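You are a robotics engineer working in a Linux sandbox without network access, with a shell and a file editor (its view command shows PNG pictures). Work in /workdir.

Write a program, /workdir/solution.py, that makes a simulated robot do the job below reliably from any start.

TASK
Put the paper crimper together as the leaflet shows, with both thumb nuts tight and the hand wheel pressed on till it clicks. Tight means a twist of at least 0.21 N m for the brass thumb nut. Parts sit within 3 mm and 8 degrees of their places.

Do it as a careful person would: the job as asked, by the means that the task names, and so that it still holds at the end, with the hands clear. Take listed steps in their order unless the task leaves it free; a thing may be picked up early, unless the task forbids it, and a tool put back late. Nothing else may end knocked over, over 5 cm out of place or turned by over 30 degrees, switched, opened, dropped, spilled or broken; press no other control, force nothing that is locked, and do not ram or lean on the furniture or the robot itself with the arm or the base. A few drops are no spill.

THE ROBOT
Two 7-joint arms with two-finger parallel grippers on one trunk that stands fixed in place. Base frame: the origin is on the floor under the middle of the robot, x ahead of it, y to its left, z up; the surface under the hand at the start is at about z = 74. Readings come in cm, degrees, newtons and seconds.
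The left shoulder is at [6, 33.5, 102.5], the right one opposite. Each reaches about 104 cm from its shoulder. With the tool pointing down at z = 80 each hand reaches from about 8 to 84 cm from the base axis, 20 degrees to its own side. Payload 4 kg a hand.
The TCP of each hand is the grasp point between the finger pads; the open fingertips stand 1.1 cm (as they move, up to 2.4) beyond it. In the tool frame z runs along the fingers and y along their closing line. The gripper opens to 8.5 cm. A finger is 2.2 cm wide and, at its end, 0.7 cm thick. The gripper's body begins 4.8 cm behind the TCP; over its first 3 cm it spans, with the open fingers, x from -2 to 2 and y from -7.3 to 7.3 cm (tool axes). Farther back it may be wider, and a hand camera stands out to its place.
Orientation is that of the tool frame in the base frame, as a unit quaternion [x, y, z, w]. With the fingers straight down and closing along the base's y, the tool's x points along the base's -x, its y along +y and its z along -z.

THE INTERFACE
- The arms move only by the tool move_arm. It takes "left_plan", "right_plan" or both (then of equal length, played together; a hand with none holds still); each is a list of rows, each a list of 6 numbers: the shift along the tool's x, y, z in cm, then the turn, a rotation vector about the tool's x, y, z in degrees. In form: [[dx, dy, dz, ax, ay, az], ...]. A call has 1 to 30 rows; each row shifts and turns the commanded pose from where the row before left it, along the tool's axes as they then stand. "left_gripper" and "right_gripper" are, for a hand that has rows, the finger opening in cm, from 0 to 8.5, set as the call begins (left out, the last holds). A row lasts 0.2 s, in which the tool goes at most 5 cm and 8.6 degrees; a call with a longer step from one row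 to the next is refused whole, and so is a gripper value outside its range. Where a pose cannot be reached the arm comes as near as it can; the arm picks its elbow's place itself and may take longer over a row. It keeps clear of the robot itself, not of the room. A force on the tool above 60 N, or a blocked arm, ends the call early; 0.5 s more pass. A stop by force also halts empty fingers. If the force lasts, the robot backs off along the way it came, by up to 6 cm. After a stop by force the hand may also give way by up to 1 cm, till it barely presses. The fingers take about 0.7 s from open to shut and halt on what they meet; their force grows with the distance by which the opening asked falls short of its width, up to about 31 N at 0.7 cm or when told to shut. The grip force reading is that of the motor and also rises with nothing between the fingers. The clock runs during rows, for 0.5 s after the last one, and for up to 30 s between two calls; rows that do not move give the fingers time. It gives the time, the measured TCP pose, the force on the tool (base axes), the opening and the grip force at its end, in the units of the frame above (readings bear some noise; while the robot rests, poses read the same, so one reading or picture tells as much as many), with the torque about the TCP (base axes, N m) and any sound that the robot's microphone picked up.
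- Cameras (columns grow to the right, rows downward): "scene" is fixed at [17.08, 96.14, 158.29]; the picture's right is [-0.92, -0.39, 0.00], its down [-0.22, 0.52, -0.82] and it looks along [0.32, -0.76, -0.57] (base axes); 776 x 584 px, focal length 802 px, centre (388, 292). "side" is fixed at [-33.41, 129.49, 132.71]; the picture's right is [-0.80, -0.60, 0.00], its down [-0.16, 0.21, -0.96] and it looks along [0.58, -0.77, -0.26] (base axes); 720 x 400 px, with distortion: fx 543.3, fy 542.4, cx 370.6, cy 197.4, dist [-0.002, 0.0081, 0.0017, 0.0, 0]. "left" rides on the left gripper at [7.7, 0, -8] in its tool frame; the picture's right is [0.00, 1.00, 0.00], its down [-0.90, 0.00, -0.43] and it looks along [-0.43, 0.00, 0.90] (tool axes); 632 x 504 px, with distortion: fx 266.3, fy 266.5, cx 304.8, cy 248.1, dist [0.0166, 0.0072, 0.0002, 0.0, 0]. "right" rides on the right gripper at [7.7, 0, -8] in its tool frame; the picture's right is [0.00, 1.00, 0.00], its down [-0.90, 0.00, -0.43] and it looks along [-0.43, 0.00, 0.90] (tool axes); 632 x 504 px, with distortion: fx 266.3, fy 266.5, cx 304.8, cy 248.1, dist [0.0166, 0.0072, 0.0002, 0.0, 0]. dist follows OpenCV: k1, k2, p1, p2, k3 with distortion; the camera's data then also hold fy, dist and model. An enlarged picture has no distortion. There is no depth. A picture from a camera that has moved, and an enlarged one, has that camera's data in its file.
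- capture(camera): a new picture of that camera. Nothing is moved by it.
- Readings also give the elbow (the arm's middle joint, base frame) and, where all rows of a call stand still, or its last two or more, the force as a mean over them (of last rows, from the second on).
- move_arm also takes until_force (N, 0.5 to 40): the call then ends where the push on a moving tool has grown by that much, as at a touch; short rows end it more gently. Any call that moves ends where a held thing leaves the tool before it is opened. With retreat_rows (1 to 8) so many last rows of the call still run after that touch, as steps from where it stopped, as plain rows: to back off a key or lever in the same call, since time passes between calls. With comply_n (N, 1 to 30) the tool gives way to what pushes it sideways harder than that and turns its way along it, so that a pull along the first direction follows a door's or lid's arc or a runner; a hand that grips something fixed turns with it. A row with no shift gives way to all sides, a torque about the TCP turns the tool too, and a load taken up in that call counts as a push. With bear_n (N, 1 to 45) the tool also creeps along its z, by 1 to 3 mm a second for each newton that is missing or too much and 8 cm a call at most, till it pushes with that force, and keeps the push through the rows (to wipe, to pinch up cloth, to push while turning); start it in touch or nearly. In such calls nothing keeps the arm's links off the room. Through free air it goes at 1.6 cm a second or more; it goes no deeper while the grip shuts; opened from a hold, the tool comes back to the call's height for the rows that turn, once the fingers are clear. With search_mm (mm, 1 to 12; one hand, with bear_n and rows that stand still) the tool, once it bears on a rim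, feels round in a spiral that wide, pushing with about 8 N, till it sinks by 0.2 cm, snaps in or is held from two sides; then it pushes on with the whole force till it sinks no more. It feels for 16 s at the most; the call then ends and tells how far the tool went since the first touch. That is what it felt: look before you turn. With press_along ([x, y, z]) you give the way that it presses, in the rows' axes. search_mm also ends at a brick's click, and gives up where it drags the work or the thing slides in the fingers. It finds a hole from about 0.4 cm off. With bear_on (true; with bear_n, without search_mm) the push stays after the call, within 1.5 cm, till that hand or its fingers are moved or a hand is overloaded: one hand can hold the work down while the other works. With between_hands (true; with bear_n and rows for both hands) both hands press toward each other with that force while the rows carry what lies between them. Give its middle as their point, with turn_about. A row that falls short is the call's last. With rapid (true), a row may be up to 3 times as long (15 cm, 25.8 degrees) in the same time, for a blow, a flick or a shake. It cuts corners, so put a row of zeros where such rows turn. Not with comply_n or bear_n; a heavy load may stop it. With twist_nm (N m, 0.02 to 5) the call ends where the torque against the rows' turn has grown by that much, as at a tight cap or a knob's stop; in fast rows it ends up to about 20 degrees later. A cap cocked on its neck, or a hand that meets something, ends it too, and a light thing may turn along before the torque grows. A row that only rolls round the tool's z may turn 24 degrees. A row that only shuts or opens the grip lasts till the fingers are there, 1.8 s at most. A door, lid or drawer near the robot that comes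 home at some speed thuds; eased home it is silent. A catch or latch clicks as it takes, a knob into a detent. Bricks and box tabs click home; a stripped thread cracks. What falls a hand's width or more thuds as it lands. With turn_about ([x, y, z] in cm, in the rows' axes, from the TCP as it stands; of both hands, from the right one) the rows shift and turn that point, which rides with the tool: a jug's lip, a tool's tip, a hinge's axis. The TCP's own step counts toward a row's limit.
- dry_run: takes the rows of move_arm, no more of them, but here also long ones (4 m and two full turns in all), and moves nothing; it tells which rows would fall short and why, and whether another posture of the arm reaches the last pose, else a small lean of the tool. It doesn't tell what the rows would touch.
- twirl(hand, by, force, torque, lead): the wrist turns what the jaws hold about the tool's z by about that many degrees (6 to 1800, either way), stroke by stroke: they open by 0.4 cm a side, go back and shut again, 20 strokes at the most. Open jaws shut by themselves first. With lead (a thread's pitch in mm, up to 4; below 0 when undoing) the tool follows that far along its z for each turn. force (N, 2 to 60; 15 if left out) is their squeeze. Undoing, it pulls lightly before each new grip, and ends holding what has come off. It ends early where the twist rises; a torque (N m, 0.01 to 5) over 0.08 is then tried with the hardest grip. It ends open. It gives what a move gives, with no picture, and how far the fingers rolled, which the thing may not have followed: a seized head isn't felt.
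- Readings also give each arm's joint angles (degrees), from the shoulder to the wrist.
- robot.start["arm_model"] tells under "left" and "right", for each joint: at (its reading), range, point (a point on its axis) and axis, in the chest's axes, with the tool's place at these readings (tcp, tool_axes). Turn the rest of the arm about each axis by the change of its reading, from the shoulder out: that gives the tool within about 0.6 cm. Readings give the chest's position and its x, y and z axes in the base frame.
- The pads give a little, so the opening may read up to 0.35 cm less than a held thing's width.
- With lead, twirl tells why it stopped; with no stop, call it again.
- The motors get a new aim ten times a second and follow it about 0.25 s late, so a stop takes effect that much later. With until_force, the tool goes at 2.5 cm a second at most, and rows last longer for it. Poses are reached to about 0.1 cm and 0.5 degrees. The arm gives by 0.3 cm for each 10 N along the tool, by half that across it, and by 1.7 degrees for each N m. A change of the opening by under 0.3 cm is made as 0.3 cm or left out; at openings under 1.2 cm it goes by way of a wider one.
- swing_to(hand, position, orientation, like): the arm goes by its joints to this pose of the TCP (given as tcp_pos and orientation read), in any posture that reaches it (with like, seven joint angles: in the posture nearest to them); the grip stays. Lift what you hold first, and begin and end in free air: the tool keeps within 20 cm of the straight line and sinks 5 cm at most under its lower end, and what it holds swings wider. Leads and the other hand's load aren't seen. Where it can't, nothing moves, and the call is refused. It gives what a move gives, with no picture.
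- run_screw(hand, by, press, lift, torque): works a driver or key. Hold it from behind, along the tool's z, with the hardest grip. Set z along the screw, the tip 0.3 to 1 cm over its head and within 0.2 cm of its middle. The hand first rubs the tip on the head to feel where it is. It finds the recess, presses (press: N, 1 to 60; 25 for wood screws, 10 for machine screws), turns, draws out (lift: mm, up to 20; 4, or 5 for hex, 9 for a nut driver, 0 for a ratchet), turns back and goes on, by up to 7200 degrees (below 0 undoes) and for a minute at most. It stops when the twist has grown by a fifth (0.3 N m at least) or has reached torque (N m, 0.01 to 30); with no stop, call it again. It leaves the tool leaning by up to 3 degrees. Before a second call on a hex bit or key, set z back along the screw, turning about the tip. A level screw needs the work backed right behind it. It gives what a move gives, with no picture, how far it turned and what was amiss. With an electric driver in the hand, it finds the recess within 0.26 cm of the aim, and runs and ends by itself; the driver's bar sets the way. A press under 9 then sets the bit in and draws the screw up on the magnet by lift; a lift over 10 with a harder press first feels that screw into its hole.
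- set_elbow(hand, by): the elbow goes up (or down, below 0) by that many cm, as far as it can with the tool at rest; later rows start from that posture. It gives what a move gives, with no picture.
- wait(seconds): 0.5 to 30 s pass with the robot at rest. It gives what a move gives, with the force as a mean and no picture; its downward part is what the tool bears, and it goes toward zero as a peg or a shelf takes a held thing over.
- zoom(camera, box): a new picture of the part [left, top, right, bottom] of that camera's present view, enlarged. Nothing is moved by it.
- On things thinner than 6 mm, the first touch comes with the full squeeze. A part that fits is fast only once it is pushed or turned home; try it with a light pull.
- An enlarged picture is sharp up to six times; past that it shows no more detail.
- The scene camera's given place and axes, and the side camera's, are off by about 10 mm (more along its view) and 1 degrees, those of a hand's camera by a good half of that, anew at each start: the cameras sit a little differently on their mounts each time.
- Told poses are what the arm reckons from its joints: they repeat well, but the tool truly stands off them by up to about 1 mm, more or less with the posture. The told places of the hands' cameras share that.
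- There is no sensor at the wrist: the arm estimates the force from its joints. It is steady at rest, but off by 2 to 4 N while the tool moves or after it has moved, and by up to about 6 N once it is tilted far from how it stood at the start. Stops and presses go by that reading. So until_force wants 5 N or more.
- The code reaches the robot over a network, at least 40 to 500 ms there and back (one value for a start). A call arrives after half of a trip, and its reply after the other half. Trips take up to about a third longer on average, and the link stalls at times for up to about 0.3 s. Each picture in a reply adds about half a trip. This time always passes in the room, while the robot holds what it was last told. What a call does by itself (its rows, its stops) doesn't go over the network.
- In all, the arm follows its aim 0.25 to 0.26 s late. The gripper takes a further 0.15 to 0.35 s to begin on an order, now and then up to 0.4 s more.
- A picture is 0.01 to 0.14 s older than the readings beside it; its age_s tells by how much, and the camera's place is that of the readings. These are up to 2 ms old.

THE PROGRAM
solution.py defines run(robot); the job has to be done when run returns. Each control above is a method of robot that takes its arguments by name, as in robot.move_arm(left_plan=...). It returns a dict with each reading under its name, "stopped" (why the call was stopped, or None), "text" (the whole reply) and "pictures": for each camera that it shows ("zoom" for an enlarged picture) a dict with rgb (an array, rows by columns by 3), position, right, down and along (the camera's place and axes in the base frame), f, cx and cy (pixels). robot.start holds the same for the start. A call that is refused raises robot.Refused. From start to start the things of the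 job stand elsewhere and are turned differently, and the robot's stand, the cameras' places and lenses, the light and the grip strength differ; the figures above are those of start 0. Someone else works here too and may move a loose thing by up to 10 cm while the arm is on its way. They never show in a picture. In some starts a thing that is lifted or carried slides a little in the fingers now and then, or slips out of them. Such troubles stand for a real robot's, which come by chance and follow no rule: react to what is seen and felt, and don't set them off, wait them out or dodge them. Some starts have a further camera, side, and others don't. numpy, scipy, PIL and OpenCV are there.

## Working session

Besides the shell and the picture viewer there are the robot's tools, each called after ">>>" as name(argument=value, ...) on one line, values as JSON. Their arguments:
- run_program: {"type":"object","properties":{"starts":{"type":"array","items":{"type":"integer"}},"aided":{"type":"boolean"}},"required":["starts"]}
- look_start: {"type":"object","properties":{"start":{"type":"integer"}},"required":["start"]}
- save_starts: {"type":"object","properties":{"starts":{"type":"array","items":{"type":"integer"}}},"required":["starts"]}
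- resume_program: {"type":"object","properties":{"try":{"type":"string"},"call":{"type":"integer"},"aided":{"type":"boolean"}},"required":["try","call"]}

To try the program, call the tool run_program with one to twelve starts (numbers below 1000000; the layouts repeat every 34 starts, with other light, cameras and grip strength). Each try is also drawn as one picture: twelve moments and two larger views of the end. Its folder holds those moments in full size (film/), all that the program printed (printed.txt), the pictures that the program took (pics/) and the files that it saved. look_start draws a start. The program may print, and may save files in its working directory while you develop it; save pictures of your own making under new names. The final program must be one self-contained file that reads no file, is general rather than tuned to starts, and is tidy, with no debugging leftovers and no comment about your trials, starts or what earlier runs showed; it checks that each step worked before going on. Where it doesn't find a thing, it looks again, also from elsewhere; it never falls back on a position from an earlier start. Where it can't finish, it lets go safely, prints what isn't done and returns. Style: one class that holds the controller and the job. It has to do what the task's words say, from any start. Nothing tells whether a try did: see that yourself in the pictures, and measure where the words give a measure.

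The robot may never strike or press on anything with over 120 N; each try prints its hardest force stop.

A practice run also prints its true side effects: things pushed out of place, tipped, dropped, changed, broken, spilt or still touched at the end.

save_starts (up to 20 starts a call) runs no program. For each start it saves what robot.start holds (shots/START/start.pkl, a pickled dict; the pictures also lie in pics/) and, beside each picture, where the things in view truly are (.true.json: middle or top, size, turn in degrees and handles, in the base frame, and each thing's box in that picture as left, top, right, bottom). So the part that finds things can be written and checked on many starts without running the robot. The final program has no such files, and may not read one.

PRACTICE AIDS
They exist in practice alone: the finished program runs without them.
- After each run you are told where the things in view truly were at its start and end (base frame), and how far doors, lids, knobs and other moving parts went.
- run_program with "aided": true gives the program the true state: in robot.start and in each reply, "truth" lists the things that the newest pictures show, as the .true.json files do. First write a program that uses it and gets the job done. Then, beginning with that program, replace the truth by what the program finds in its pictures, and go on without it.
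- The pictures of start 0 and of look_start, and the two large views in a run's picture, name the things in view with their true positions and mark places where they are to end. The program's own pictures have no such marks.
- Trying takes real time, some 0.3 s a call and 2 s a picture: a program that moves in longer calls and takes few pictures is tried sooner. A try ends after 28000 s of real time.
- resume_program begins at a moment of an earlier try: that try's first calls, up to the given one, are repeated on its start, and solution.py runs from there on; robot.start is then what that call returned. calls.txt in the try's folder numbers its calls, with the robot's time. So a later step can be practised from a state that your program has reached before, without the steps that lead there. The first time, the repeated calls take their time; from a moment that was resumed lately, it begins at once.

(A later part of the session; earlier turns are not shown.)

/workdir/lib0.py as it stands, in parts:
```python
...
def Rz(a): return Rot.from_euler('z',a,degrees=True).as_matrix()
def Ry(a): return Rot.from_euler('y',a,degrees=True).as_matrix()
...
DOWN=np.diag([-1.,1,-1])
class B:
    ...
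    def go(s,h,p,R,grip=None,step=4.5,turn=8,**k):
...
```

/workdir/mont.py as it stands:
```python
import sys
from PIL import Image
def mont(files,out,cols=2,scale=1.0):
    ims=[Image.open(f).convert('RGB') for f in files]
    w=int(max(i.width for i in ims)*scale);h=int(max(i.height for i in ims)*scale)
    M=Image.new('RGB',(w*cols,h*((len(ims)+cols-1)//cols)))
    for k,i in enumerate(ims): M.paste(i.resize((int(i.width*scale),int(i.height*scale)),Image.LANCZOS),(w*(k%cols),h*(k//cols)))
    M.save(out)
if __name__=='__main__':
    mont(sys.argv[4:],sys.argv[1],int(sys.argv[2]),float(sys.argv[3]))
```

View /workdir/v/l1.png

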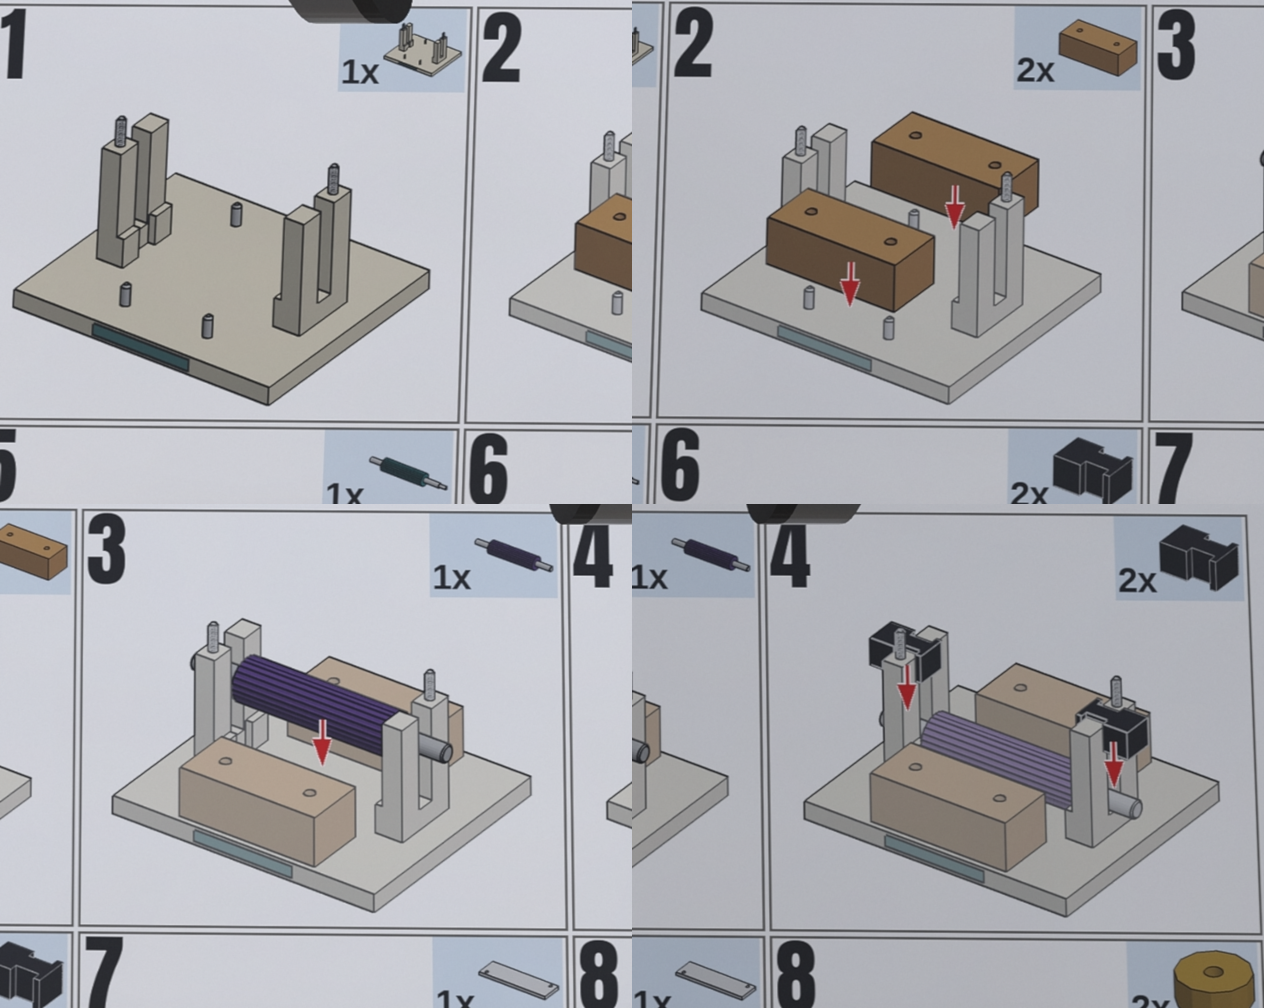

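View /workdir/v/l2.png

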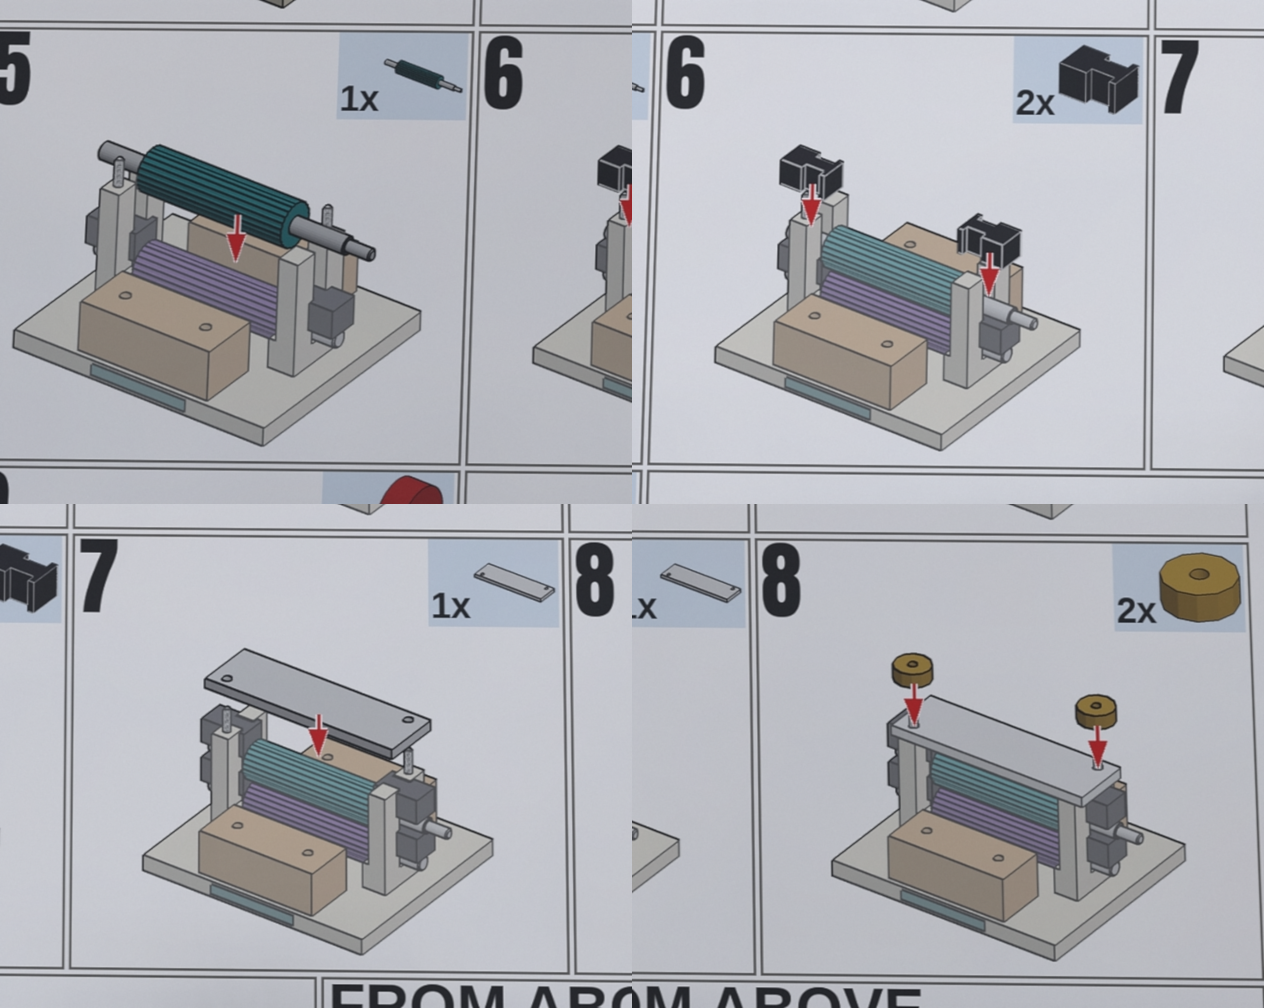

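View /workdir/v/l3.png

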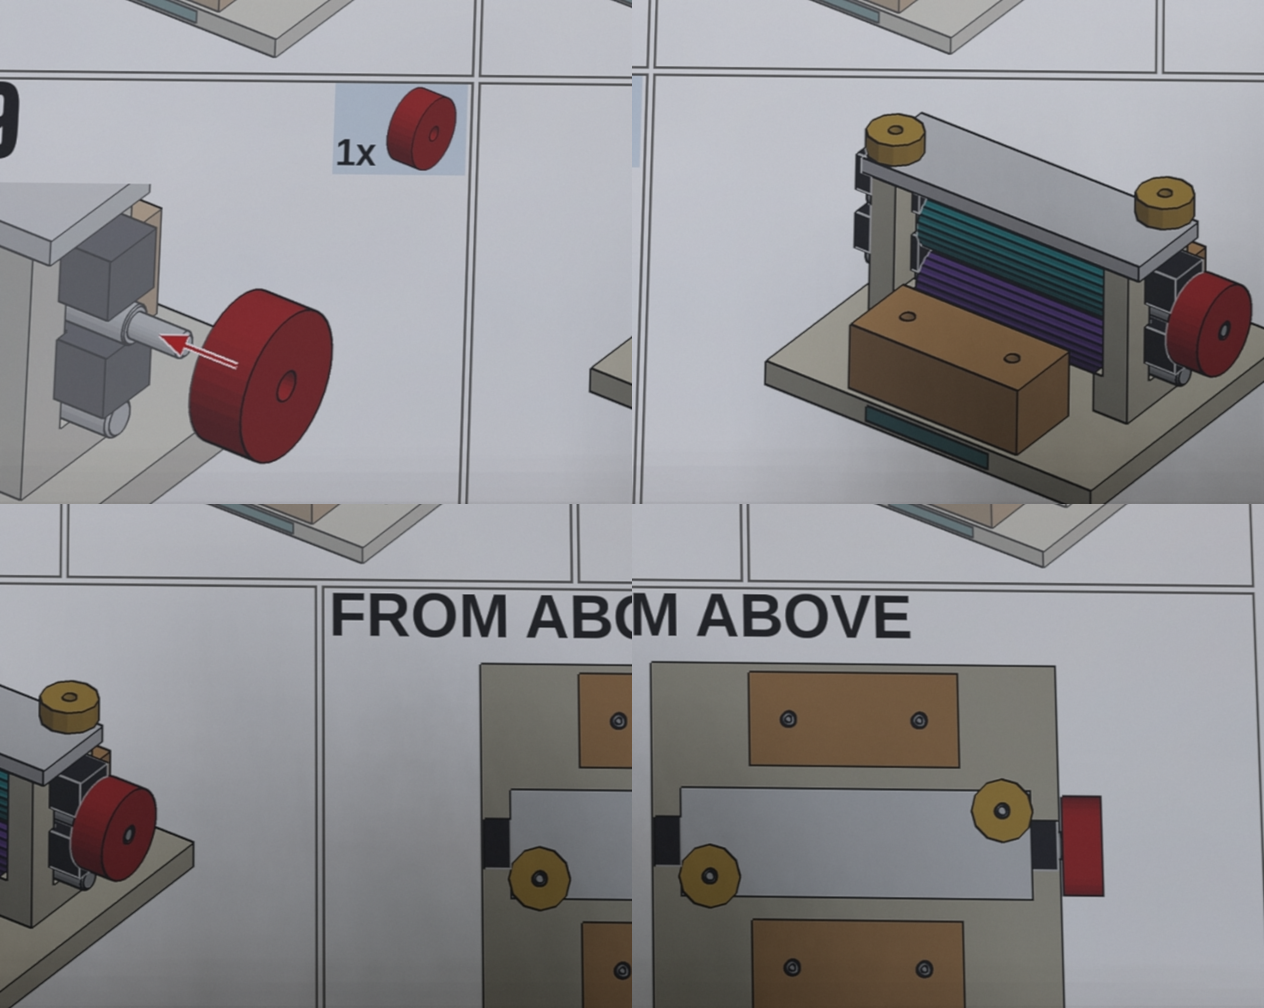

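View /workdir/v/a.png

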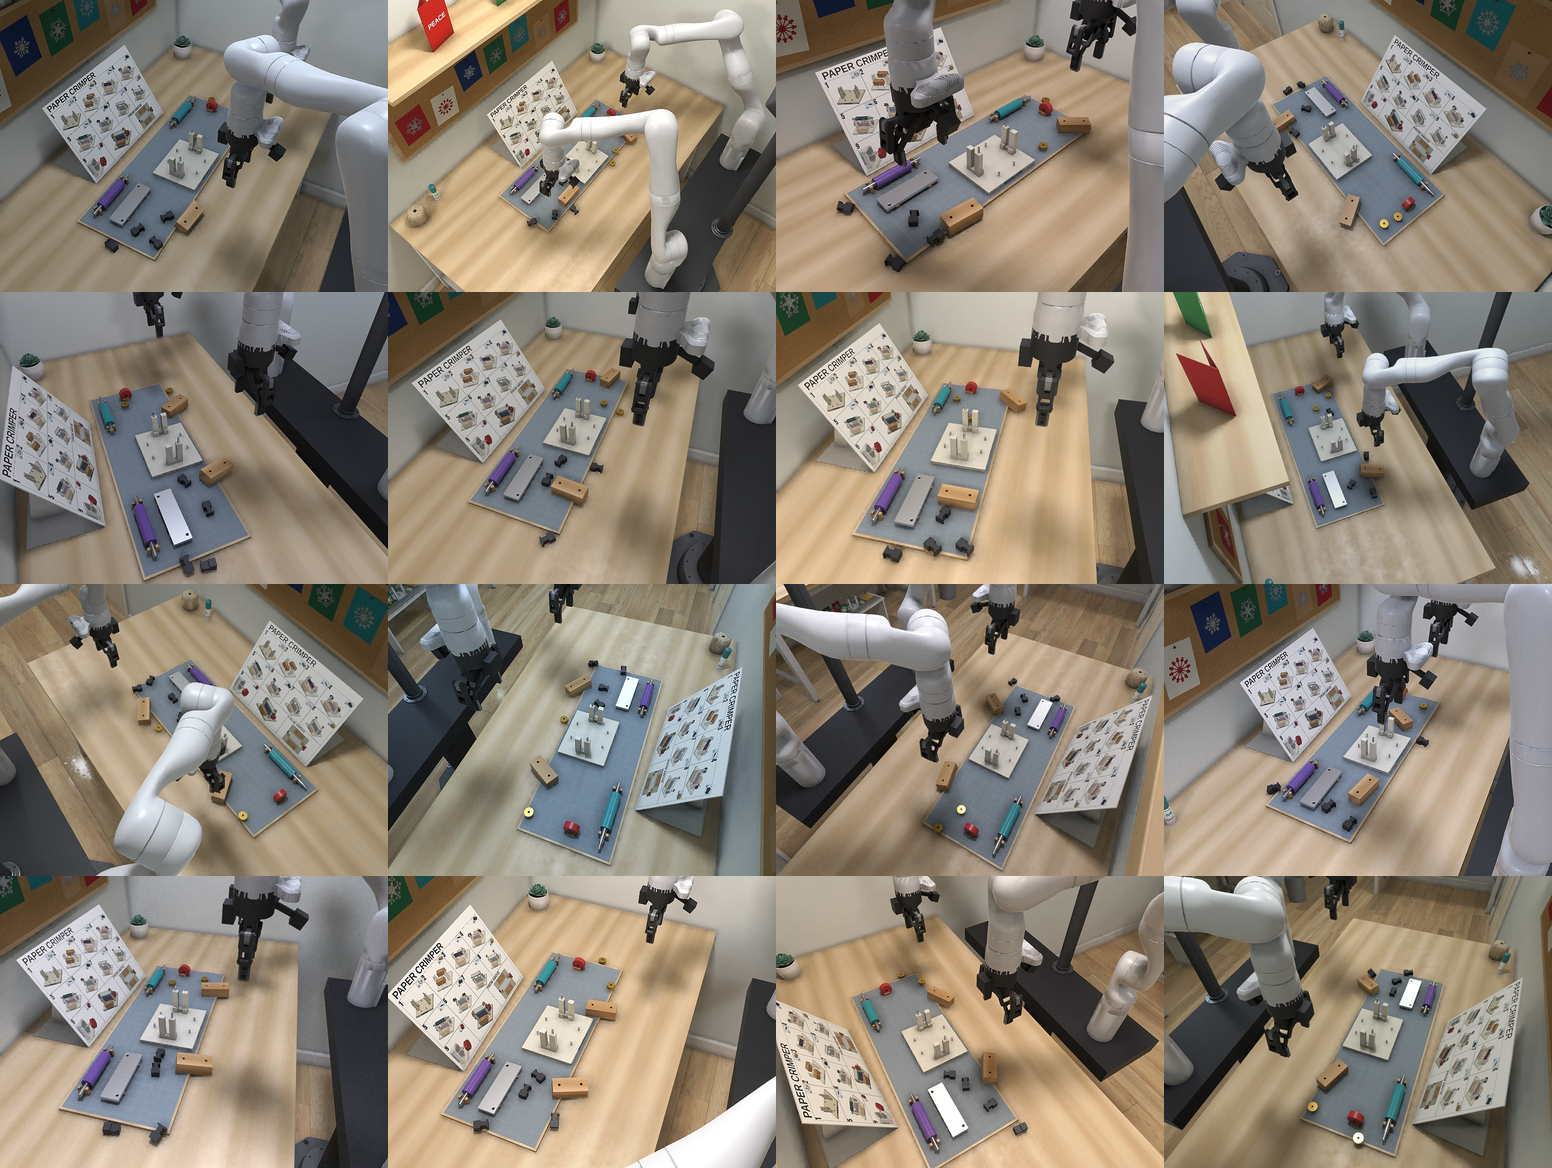

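View /workdir/v/b.png

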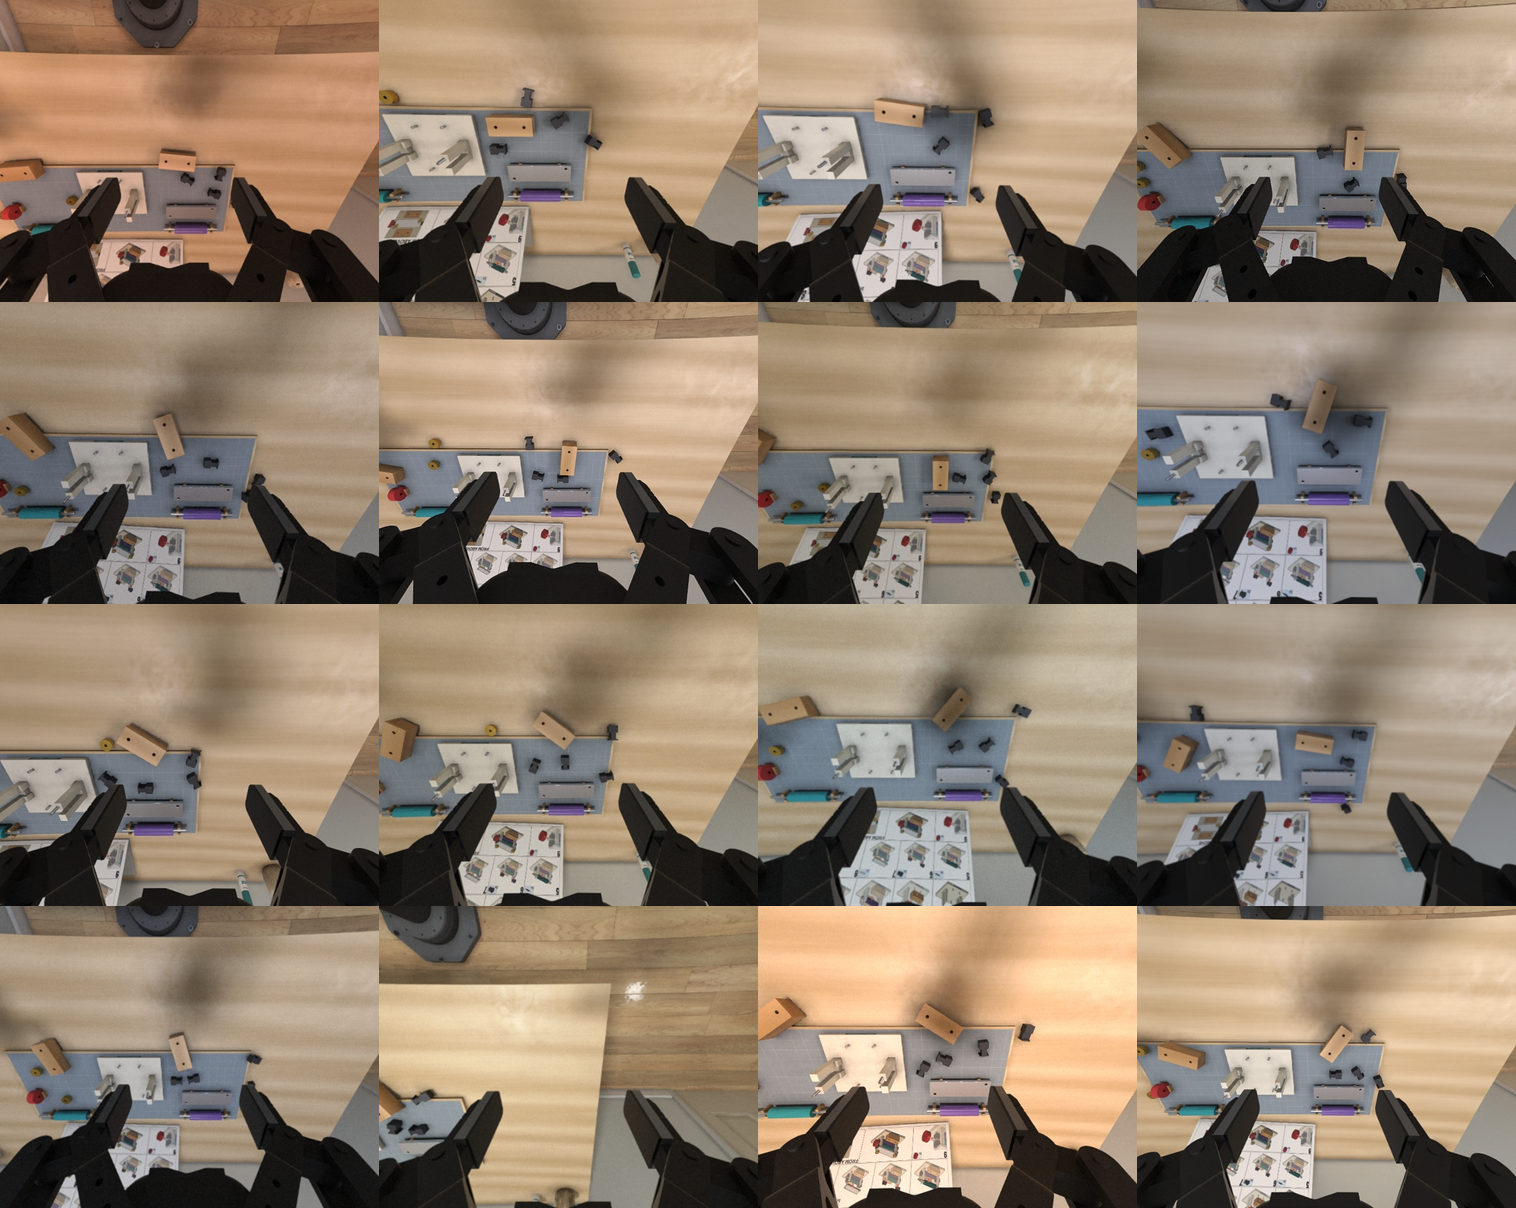

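```bash
cd /workdir; python3 - <<'E'
import pickle,numpy as np
from scipy.spatial.transform import Rotation as Rot
np.set_printoptions(precision=3,suppress=True,linewidth=200)
for s in range(20):
    st=pickle.load(open(f'shots/{s}/start.pkl','rb'))
    for h in ('left','right'):
        c=st['pictures'][h]; R=Rot.from_quat(st[h+'_orientation']).as_matrix(); p=np.array(st[h+'_tcp_pos'])
        if h=='left' or s<3: print(s,h,c['rgb'].shape,c['f'],c.get('fy'),c['cx'],c['cy'],c.get('dist'),c.get('model'),R.T@(c['position']-p),R.T@c['along'],st[h+'_joint angles'], st['right_joint angles'])
E
cat lib0.py > solution.py; cat >> solution.py <<'E'
import pickle
from PIL import Image
def proj(c,P):
    d=np.array(P)-c['position']; z=d@c['along']
    return np.array([c['cx']+c['f']*(d@c['right'])/z,c['cy']+c['f']*(d@c['down'])/z])
def run(robot):
    b=B(robot); log=[]
    def look(h,P,R,dist,size,name,lat=(0,0),grip=8.5):
        # target at tool (2.5,0,dist)
        p=np.array(P)-R@np.array([2.5+lat[0],lat[1],dist])
        b.go(h,p,R,grip); robot.wait(seconds=0.5)
        r=robot.capture(camera=h); c=r['pictures'][h]
        log.append((name,h,'full',{k:v for k,v in r.items() if k!='truth'}))
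        u=proj(c,P); w=min(size*c['f']/np.linalg.norm(P-c['position']),600)/2; hh=w*.8
        u=np.clip(u,[w,hh],[631-w,503-hh])
        r=robot.zoom(camera=h,box=[int(u[0]-w),int(u[1]-hh),int(u[0]+w),int(u[1]+hh)])
        log.append((name,h,'zoom',{k:v for k,v in r.items() if k!='truth'}))
        Image.fromarray(r['pictures']['zoom']['rgb']).save(f'{name}.png')
    F=np.array([64.5,-6.5,80])
    b.go('right',[45,-35,105],DOWN)
    look('left',[53,9.1,75],Rz(0)@DOWN,7,6,'bear0')
    look('left',[53,9.1,75],Rz(0)@Ry(-30)@DOWN,7,6,'bear1')
    look('left',[53,9.1,75],Rz(-80)@Ry(-20)@DOWN,7,6,'bear2')
    look('left',[65.4,32.3,75.1],Rz(-50)@Ry(-10)@DOWN,8,6,'bear3')
    look('left',[58.5,11.5,77],Rz(0)@Ry(0)@DOWN,10,13,'wood0')
    look('left',[63.3,6.4,75.6],Rz(-80)@Ry(0)@DOWN,14,6,'nut0')
    look('left',[71.5,17,76.3],Rz(0)@Ry(0)@DOWN,12,20,'bridge0')
    look('left',[78.8,17,76.7],Rz(0)@Ry(-15)@DOWN,12,21,'purple0')
    look('left',F,Rz(0)@Ry(0)@DOWN,14,26,'frameL0')
    look('left',F,Rz(-80)@Ry(0)@DOWN,14,26,'frameL1')
    look('left',F,Rz(-45)@Ry(-25)@DOWN,14,26,'frameL2')
    look('left',F,Rz(0)@Ry(-35)@DOWN,14,26,'frameL3')
    b.go('left',[45,25,105],DOWN)
    look('right',F,Rz(0)@Ry(0)@DOWN,14,26,'frameR0')
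    look('right',F,Rz(80)@Ry(0)@DOWN,14,26,'frameR1')
    look('right',F,Rz(45)@Ry(-25)@DOWN,14,26,'frameR2')
    look('right',F,Rz(0)@Ry(-35)@DOWN,14,26,'frameR3')
    look('right',[78.8,-30.1,76.7],Rz(0)@Ry(-15)@DOWN,12,23,'teal0')
    look('right',[70,-37.4,77.1],Rz(0)@Ry(-15)@DOWN,9,8,'wheel0')
    look('right',[70,-37.4,77.1],Rz(70)@Ry(-25)@DOWN,9,8,'wheel1')
    look('right',[66.1,-27.9,75.6],Rz(0)@Ry(-15)@DOWN,8,5,'nut1')
    pickle.dump(log,open('log.pkl','wb'))
E
```

```text
0 left (504, 632, 3) 266.3 266.5 304.8 248.1 [0.017 0.007 0.    0.    0.   ] radial [ 7.69  -0.076 -8.02 ] [-0.43   0.001  0.903] [-0.5, 23.2, -43.0, 83.3, 15.8, 79.6, 137.0] [-38.1, 29.8, -75.7, 81.4, 28.8, 90.5, 144.7]
0 right (504, 632, 3) 266.3 266.5 304.8 248.1 [0.017 0.007 0.    0.    0.   ] radial [ 7.65 -0.08 -8.01] [-0.43   0.001  0.903] [-38.1, 29.8, -75.7, 81.4, 28.8, 90.5, 144.7] [-38.1, 29.8, -75.7, 81.4, 28.8, 90.5, 144.7]
1 left (504, 632, 3) 266.3 266.5 304.8 248.1 [0.017 0.007 0.    0.    0.   ] radial [ 7.744 -0.11  -8.066] [-0.431  0.     0.902] [5.3, 18.7, -30.1, 84.6, 9.5, 79.1, 144.1] [-30.9, 33.4, -68.7, 88.4, 31.4, 79.8, 139.8]
1 right (504, 632, 3) 266.3 266.5 304.8 248.1 [0.017 0.007 0.    0.    0.   ] radial [ 7.684 -0.13  -8.025] [-0.431  0.001  0.902] [-30.9, 33.4, -68.7, 88.4, 31.4, 79.8, 139.8] [-30.9, 33.4, -68.7, 88.4, 31.4, 79.8, 139.8]
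2 left (504, 632, 3) 266.3 266.5 304.8 248.1 [0.017 0.007 0.    0.    0.   ] radial [ 7.73  0.12 -8.04] [-0.43   0.     0.903] [35.9, 28.5, 66.7, 87.2, -26.3, 81.6, -147.9] [-4.0, 33.5, -44.5, 75.7, 23.2, 79.9, 140.4]
2 right (504, 632, 3) 266.3 266.5 304.8 248.1 [0.017 0.007 0.    0.    0.   ] radial [ 7.77  0.08 -7.99] [-0.43  -0.     0.903] [-4.0, 33.5, -44.5, 75.7, 23.2, 79.9, 140.4] [-4.0, 33.5, -44.5, 75.7, 23.2, 79.9, 140.4]
3 left (504, 632, 3) 266.3 266.5 304.8 248.1 [0.017 0.007 0.    0.    0.   ] radial [ 7.66  0.11 -8.04] [-0.429  0.002  0.903] [29.3, 26.1, 51.4, 87.2, -20.6, 76.7, -155.9] [27.1, 23.3, -10.4, 73.1, 4.1, 83.9, 142.9]
4 left (504, 632, 3) 266.3 266.5 304.8 248.1 [0.017 0.007 0.    0.    0.   ] radial [ 7.64  -0.041 -8.04 ] [-0.433  0.     0.901] [-15.2, 31.3, -52.6, 81.2, 24.8, 79.5, 142.2] [8.1, 19.8, -30.6, 75.2, 9.9, 87.5, 142.4]
5 left (504, 632, 3) 266.3 266.5 304.8 248.1 [0.017 0.007 0.    0.    0.   ] radial [ 7.68 -0.1  -8.04] [-0.431 -0.     0.903] [6.1, 21.9, -32.9, 85.0, 12.0, 76.7, 140.2] [-41.7, 39.3, -71.1, 83.7, 37.1, 83.2, 150.4]
6 left (504, 632, 3) 266.3 266.5 304.8 248.1 [0.017 0.007 0.    0.    0.   ] radial [ 7.76 -0.03 -7.93] [-0.431  0.     0.902] [-29.0, 19.1, -67.7, 85.6, 17.7, 87.0, 141.5] [-23.2, 33.0, -61.0, 86.1, 29.2, 78.1, 140.0]
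7 left (504, 632, 3) 266.3 266.5 304.8 248.1 [0.017 0.007 0.    0.    0.   ] radial [ 7.69  -0.131 -8.04 ] [-0.431 -0.001  0.902] [3.8, 17.8, -31.0, 83.6, 9.2, 81.0, 144.9] [-39.5, 32.1, -78.8, 84.0, 31.4, 89.2, 142.0]
8 left (504, 632, 3) 266.3 266.5 304.8 248.1 [0.017 0.007 0.    0.    0.   ] radial [ 7.634  0.125 -8.035] [-0.429 -0.003  0.904] [-8.0, 27.1, -38.8, 80.7, 17.0, 78.1, 148.8] [-27.1, 31.6, -66.8, 81.6, 29.1, 85.3, 141.3]
9 left (504, 632, 3) 266.3 266.5 304.8 248.1 [0.017 0.007 0.    0.    0.   ] radial [ 7.81  -0.019 -8.04 ] [-0.43   0.001  0.903] [26.7, 26.2, 45.6, 87.0, -19.0, 74.9, -159.3] [-6.6, 32.8, -44.2, 80.4, 22.8, 75.9, 141.5]
10 left (504, 632, 3) 266.3 266.5 304.8 248.1 [0.017 0.007 0.    0.    0.   ] radial [ 7.826 -0.02  -8.054] [-0.431  0.     0.903] [-32.2, 31.9, -71.9, 82.7, 30.2, 87.0, 141.5] [2.5, 20.4, -36.8, 80.2, 12.2, 83.5, 141.0]
11 left (504, 632, 3) 266.3 266.5 304.8 248.1 [0.017 0.007 0.    0.    0.   ] radial [ 7.776  0.086 -8.024] [-0.431  0.     0.903] [-23.9, 24.4, -53.7, 79.7, 19.5, 85.6, 151.2] [-0.4, 32.5, -39.8, 72.8, 20.2, 81.5, 142.2]
12 left (504, 632, 3) 266.3 266.5 304.8 248.1 [0.017 0.007 0.    0.    0.   ] radial [ 7.67  0.09 -8.02] [-0.43   0.002  0.903] [-4.8, 11.7, -31.6, 87.0, 6.1, 83.1, 153.0] [-12.5, 17.4, -48.3, 85.9, 13.1, 82.5, 143.9]
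13 left (504, 632, 3) 266.3 266.5 304.8 248.1 [0.017 0.007 0.    0.    0.   ] radial [ 7.6   0.1  -8.03] [-0.43  -0.001  0.903] [8.6, 16.1, -23.6, 81.3, 6.4, 84.0, 148.0] [-30.6, 35.3, -69.1, 90.7, 33.6, 77.4, 137.6]
14 left (504, 632, 3) 266.3 266.5 304.8 248.1 [0.017 0.007 0.    0.    0.   ] radial [ 7.7  -0.13 -8.03] [-0.43  -0.001  0.903] [-49.0, 24.2, -5.8, 82.7, 2.5, 73.1, -137.0] [-21.0, 31.6, -58.4, 83.7, 27.0, 79.6, 141.6]
15 left (504, 632, 3) 266.3 266.5 304.8 248.1 [0.017 0.007 0.    0.    0.   ] radial [ 7.81  -0.064 -8.02 ] [-0.43   0.001  0.903] [-18.9, 21.3, -40.4, 87.9, 14.1, 75.9, 156.9] [-6.5, 31.3, -42.8, 79.5, 21.2, 77.3, 143.3]
16 left (504, 632, 3) 266.3 266.5 304.8 248.1 [0.017 0.007 0.    0.    0.   ] radial [ 7.614  0.119 -8.045] [-0.43  -0.     0.903] [-35.1, 26.9, -83.5, 87.6, 26.7, 89.1, 132.0] [-25.5, 31.3, -60.7, 87.7, 27.7, 77.2, 142.2]
17 left (504, 632, 3) 266.3 266.5 304.8 248.1 [0.017 0.007 0.    0.    0.   ] radial [ 7.71  -0.095 -8.05 ] [-0.431 -0.     0.902] [-3.3, 7.5, -23.8, 88.2, 3.0, 84.9, 159.3] [-20.9, 31.6, -56.4, 86.6, 26.7, 76.3, 142.1]
18 left (504, 632, 3) 266.3 266.5 304.8 248.1 [0.017 0.007 0.    0.    0.   ] radial [ 7.76  -0.094 -8.01 ] [-0.429 -0.002  0.903] [-7.0, 28.5, -38.5, 82.1, 17.8, 75.6, 147.5] [-16.8, 28.1, -51.6, 78.5, 21.8, 83.6, 146.1]
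19 left (504, 632, 3) 266.3 266.5 304.8 248.1 [0.017 0.007 0.    0.    0.   ] radial [ 7.77   0.076 -8.01 ] [-0.429  0.     0.903] [-6.2, 28.6, -38.5, 80.6, 17.8, 77.0, 147.1] [-26.0, 30.1, -59.7, 87.8, 26.4, 77.2, 143.8]
```

>>> run_program(starts=[0])

```text
start 0: the program ran to its end; ended at 97 s after 82 calls; force stops 0; side effects: none; picture: runs/006_start0/film.png
truly, at the start (base frame, cm): wooden feed block middle [58.5, 11.5, 76.6], turned -90.0 degrees; wooden feed block middle [58.9, -31.3, 76.6], turned 105.0 degrees; purple crimping roller middle [78.8, 17.0, 76.7], turned -4.0 degrees; teal crimping roller middle [78.8, -30.1, 76.7], turned 0.0 degrees; bearing block middle [57.3, 31.1, 75.4], turned 81.0 degrees; bearing block middle [65.4, 32.3, 75.1], turned 147.0 degrees; bearing block middle [53.0, 9.1, 75.0], turned -80.0 degrees; bearing block middle [63.5, 22.2, 75.9], turned 126.0 degrees; crimper bridge middle [71.5, 17.0, 76.3], turned -90.0 degrees; brass thumb nut middle [66.1, -27.9, 75.6], turned -127.0 degrees; brass thumb nut middle [63.3, 6.4, 75.6], turned -2.0 degrees; red hand wheel middle [70.0, -37.4, 77.1], turned 0.0 degrees; crimper frame middle [64.5, -6.5, 80.4], turned -90.0 degrees; crimper project board middle [69.0, -6.5, 75.7], turned -90.0 degrees
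truly, at the end (base frame, cm): wooden feed block middle [58.5, 11.5, 76.6], turned -90.0 degrees; wooden feed block middle [58.9, -31.3, 76.6], turned 105.0 degrees; purple crimping roller middle [78.8, 17.0, 76.7], turned -4.0 degrees; teal crimping roller middle [78.8, -30.1, 76.7], turned 0.0 degrees; bearing block middle [57.3, 31.1, 75.4], turned 81.0 degrees; bearing block middle [65.4, 32.3, 75.1], turned 147.0 degrees; bearing block middle [53.0, 9.1, 75.0], turned -80.0 degrees; bearing block middle [63.5, 22.2, 75.9], turned 126.0 degrees; crimper bridge middle [71.5, 17.0, 76.3], turned -90.0 degrees; brass thumb nut middle [66.1, -27.9, 75.6], turned -127.0 degrees; brass thumb nut middle [63.3, 6.4, 75.6], turned -2.0 degrees; red hand wheel middle [70.0, -37.4, 77.1], turned 0.0 degrees; crimper frame middle [64.5, -6.5, 80.4], turned -90.0 degrees; crimper project board middle [69.0, -6.5, 75.7], turned -90.0 degrees; crimper leaflet middle [95.1, -10.2, 87.3], turned -91.0 degrees
63.73412044  3.93798062 89.6       ] err [-0.95  2.41 -0.9 ] [ 0.1  -0.24 25.38] None [-0.2, 0.4, -1.1] [3.6, 81.7, -106.5, 55.0, 93.0, 108.3, 175.3] []
go left [74.  17.  88.3] err [-0.03  0.02  0.06] [0.11 0.11 0.34] None [0.2, 0.3, 0.4] [4.1, 77.8, -92.9, 23.1, 87.9, 102.4, 152.0] []
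go left [78.10898602 17.         88.93815753] err [ 0.05 -0.03  0.09] [-0.34  0.05 -0.04] None [0.7, -0.8, 1.2] [-3.9, 78.0, -94.6, 43.1, 94.3, 90.1, 140.8] []
go left [67.  -6.5 94. ] err [ 1.98  4.7  -1.13] [ 0.   -3.44 -0.23] None [-0.5, 0.0, 1.7] [29.7, 74.2, -94.1, 2.0, 95.3, 103.0, 148.8] []
go left [64.93412044 -8.96201938 94.        ] err [ 2.68  5.09 -0.94] [-1.9  -2.45 56.09] None [0.7, 0.6, 1.2] [32.2, 74.1, -111.7, 1.2, 112.6, 103.6, 170.8] []
go left [61.91843361 -3.91843361 93.74485467] err [-0.04  0.07 -0.  ] [-0.06 -0.13 -0.08] None [0.1, -0.8, -0.3] [0.7, 81.4, -110.8, 76.7, 100.0, 91.0, 148.2] []
go left [58.51781    -6.5        92.90206971] err [0.06 0.09 0.09] [-0.36 -0.02  0.01] None [0.0, -1.3, 1.3] [13.8, 74.8, -95.1, 83.0, 110.7, 100.0, 86.8] []
go left [ 45.  25. 105.] err [ 0.12 -0.04  0.12] [-0.11  0.11 -0.34] None [-0.8, -0.5, 2.3] [-35.1, 50.9, -103.8, 89.2, 50.1, 101.1, 117.2] []
go right [67.  -6.5 94. ] err [ 0.01 -0.05 -0.1 ] [-0.23  0.23 -0.11] None [-0.1, 0.6, 1.1] [11.9, 63.3, -52.8, 33.3, 45.5, 94.8, 142.1] []
go right [64.93412044 -4.03798062 94.        ] err [ 0.92 -1.18 -0.07] [  0.24  -0.1  -36.57] None [0.2, -1.1, 0.1] [10.0, 74.9, -101.7, 36.5, 90.2, 108.8, 175.3] []
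go right [61.91843361 -9.08156639 93.74485467] err [0.   0.03 0.03] [-0.16 -0.04 -0.25] None [1.2, 1.4, 2.6] [-17.8, 78.1, -107.7, 88.3, 90.1, 85.8, 152.2] []
go right [58.51781    -6.5        92.90206971] err [ 0.12 -0.05  0.08] [ 0.04 -0.53  0.25] None [-0.2, 0.5, 1.6] [-4.7, 73.0, -98.0, 101.9, 107.1, 98.4, 85.1] []
go right [ 78.10898602 -30.1         88.93815753] err [-0.18 -0.03 -0.27] [ 0.24  0.64 -0.08] None [-0.9, 1.5, 0.6] [-17.8, 80.4, -101.0, 50.2, 97.2, 92.4, 147.6] []
go right [ 70.08544316 -37.4         86.44038005] err [0.01 0.   0.05] [-0.36 -0.4   0.07] None [0.3, -0.4, 0.6] [-34.7, 82.9, -102.4, 75.9, 96.6, 92.4, 139.2] []
go right [ 69.47404317 -38.84505451  86.31331574] err [0.41 0.81 0.17] [ -3.48   4.93 -39.27] None [-0.7, 0.2, 2.3] [-40.2, 86.8, -107.6, 75.2, 91.5, 88.4, 175.1] []
go right [ 66.4442622  -27.9         83.97445422] err [ 0.04  0.05 -0.05] [-0.08 -0.17 -0.24] None [-0.6, -0.5, 1.5] [-28.0, 85.4, -102.0, 85.4, 99.2, 94.2, 123.3] []
```

```bash
cd /workdir; d=runs/006_start0; cut -c1-200 $d/printed.txt; python3 mont.py v/a.png 2 1 $d/bear*.png; python3 mont.py v/b.png 3 0.8 $d/{wood0,bridge0,purple0,teal0,wheel0,wheel1,nut1,nut0,frameL3}.png
```

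```text
go right [ 45. -35. 105.] err [-0.03 -0.04  0.01] [0. 0. 0.] None [-1.2, 0.6, 1.6] [-53.1, 30.2, -78.9, 91.0, 29.8, 83.5, 152.2] []
go left [55.5  9.1 82. ] err [-0.02 -0.03 -0.02] [-0.11  0.11 -0.11] None [0.1, -0.3, 1.0] [7.7, 50.5, -33.4, 80.9, 30.1, 57.6, 132.3] []
go left [51.66506351  9.1        82.31217783] err [0.   0.15 0.04] [-0.06 -0.13  0.22] None [0.5, 0.6, 0.5] [51.3, 35.4, 18.4, 118.4, 65.2, 8.5, 78.0] []
go left [52.99220156  9.14422718 82.4328987 ] err [-0.08 -0.03  0.03] [-0.24 -0.57  5.12] None [0.9, 1.0, 1.8] [-22.3, 84.3, -97.8, 100.8, 84.9, 76.4, 175.4] []
go left [66.08960438 31.47816151 83.41258247] err [-11.29 -19.17  -0.84] [ -7.81  -4.58 -21.13] None [0.8, 0.7, -0.3] [-21.9, 94.5, -111.0, 98.9, 93.0, 92.5, 175.7] []
go left [61.  11.5 87. ] err [-0.01 -0.02  0.01] [0.11 0.23 0.34] None [-0.6, -1.0, 0.1] [-6.2, 78.6, -97.0, 66.7, 82.0, 101.0, 117.6] []
go left [63.73412044  3.93798062 89.6       ] err [-0.95  2.41 -0.9 ] [ 0.1  -0.24 25.38] None [-0.2, 0.4, -1.1] [3.6, 81.7, -106.5, 55.0, 93.0, 108.3, 175.3] []
go left [74.  17.  88.3] err [-0.03  0.02  0.06] [0.11 0.11 0.34] None [0.2, 0.3, 0.4] [4.1, 77.8, -92.9, 23.1, 87.9, 102.4, 152.0] []
go left [78.10898602 17.         88.93815753] err [ 0.05 -0.03  0.09] [-0.34  0.05 -0.04] None [0.7, -0.8, 1.2] [-3.9, 78.0, -94.6, 43.1, 94.3, 90.1, 140.8] []
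go left [67.  -6.5 94. ] err [ 1.98  4.7  -1.13] [ 0.   -3.44 -0.23] None [-0.5, 0.0, 1.7] [29.7, 74.2, -94.1, 2.0, 95.3, 103.0, 148.8] []
go left [64.93412044 -8.96201938 94.        ] err [ 2.68  5.09 -0.94] [-1.9  -2.45 56.09] None [0.7, 0.6, 1.2] [32.2, 74.1, -111.7, 1.2, 112.6, 103.6, 170.8] []
go left [61.91843361 -3.91843361 93.74485467] err [-0.04  0.07 -0.  ] [-0.06 -0.13 -0.08] None [0.1, -0.8, -0.3] [0.7, 81.4, -110.8, 76.7, 100.0, 91.0, 148.2] []
go left [58.51781    -6.5        92.90206971] err [0.06 0.09 0.09] [-0.36 -0.02  0.01] None [0.0, -1.3, 1.3] [13.8, 74.8, -95.1, 83.0, 110.7, 100.0, 86.8] []
go left [ 45.  25. 105.] err [ 0.12 -0.04  0.12] [-0.11  0.11 -0.34] None [-0.8, -0.5, 2.3] [-35.1, 50.9, -103.8, 89.2, 50.1, 101.1, 117.2] []
go right [67.  -6.5 94. ] err [ 0.01 -0.05 -0.1 ] [-0.23  0.23 -0.11] None [-0.1, 0.6, 1.1] [11.9, 63.3, -52.8, 33.3, 45.5, 94.8, 142.1] []
go right [64.93412044 -4.03798062 94.        ] err [ 0.92 -1.18 -0.07] [  0.24  -0.1  -36.57] None [0.2, -1.1, 0.1] [10.0, 74.9, -101.7, 36.5, 90.2, 108.8, 175.3] []
go right [61.91843361 -9.08156639 93.74485467] err [0.   0.03 0.03] [-0.16 -0.04 -0.25] None [1.2, 1.4, 2.6] [-17.8, 78.1, -107.7, 88.3, 90.1, 85.8, 152.2] []
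go right [58.51781    -6.5        92.90206971] err [ 0.12 -0.05  0.08] [ 0.04 -0.53  0.25] None [-0.2, 0.5, 1.6] [-4.7, 73.0, -98.0, 101.9, 107.1, 98.4, 85.1] []
go right [ 78.10898602 -30.1         88.93815753] err [-0.18 -0.03 -0.27] [ 0.24  0.64 -0.08] None [-0.9, 1.5, 0.6] [-17.8, 80.4, -101.0, 50.2, 97.2, 92.4, 147.6] []
go right [ 70.08544316 -37.4         86.44038005] err [0.01 0.   0.05] [-0.36 -0.4   0.07] None [0.3, -0.4, 0.6] [-34.7, 82.9, -102.4, 75.9, 96.6, 92.4, 139.2] []
go right [ 69.47404317 -38.84505451  86.31331574] err [0.41 0.81 0.17] [ -3.48   4.93 -39.27] None [-0.7, 0.2, 2.3] [-40.2, 86.8, -107.6, 75.2, 91.5, 88.4, 175.1] []
go right [ 66.4442622  -27.9         83.97445422] err [ 0.04  0.05 -0.05] [-0.08 -0.17 -0.24] None [-0.6, -0.5, 1.5] [-28.0, 85.4, -102.0, 85.4, 99.2, 94.2, 123.3] []
```

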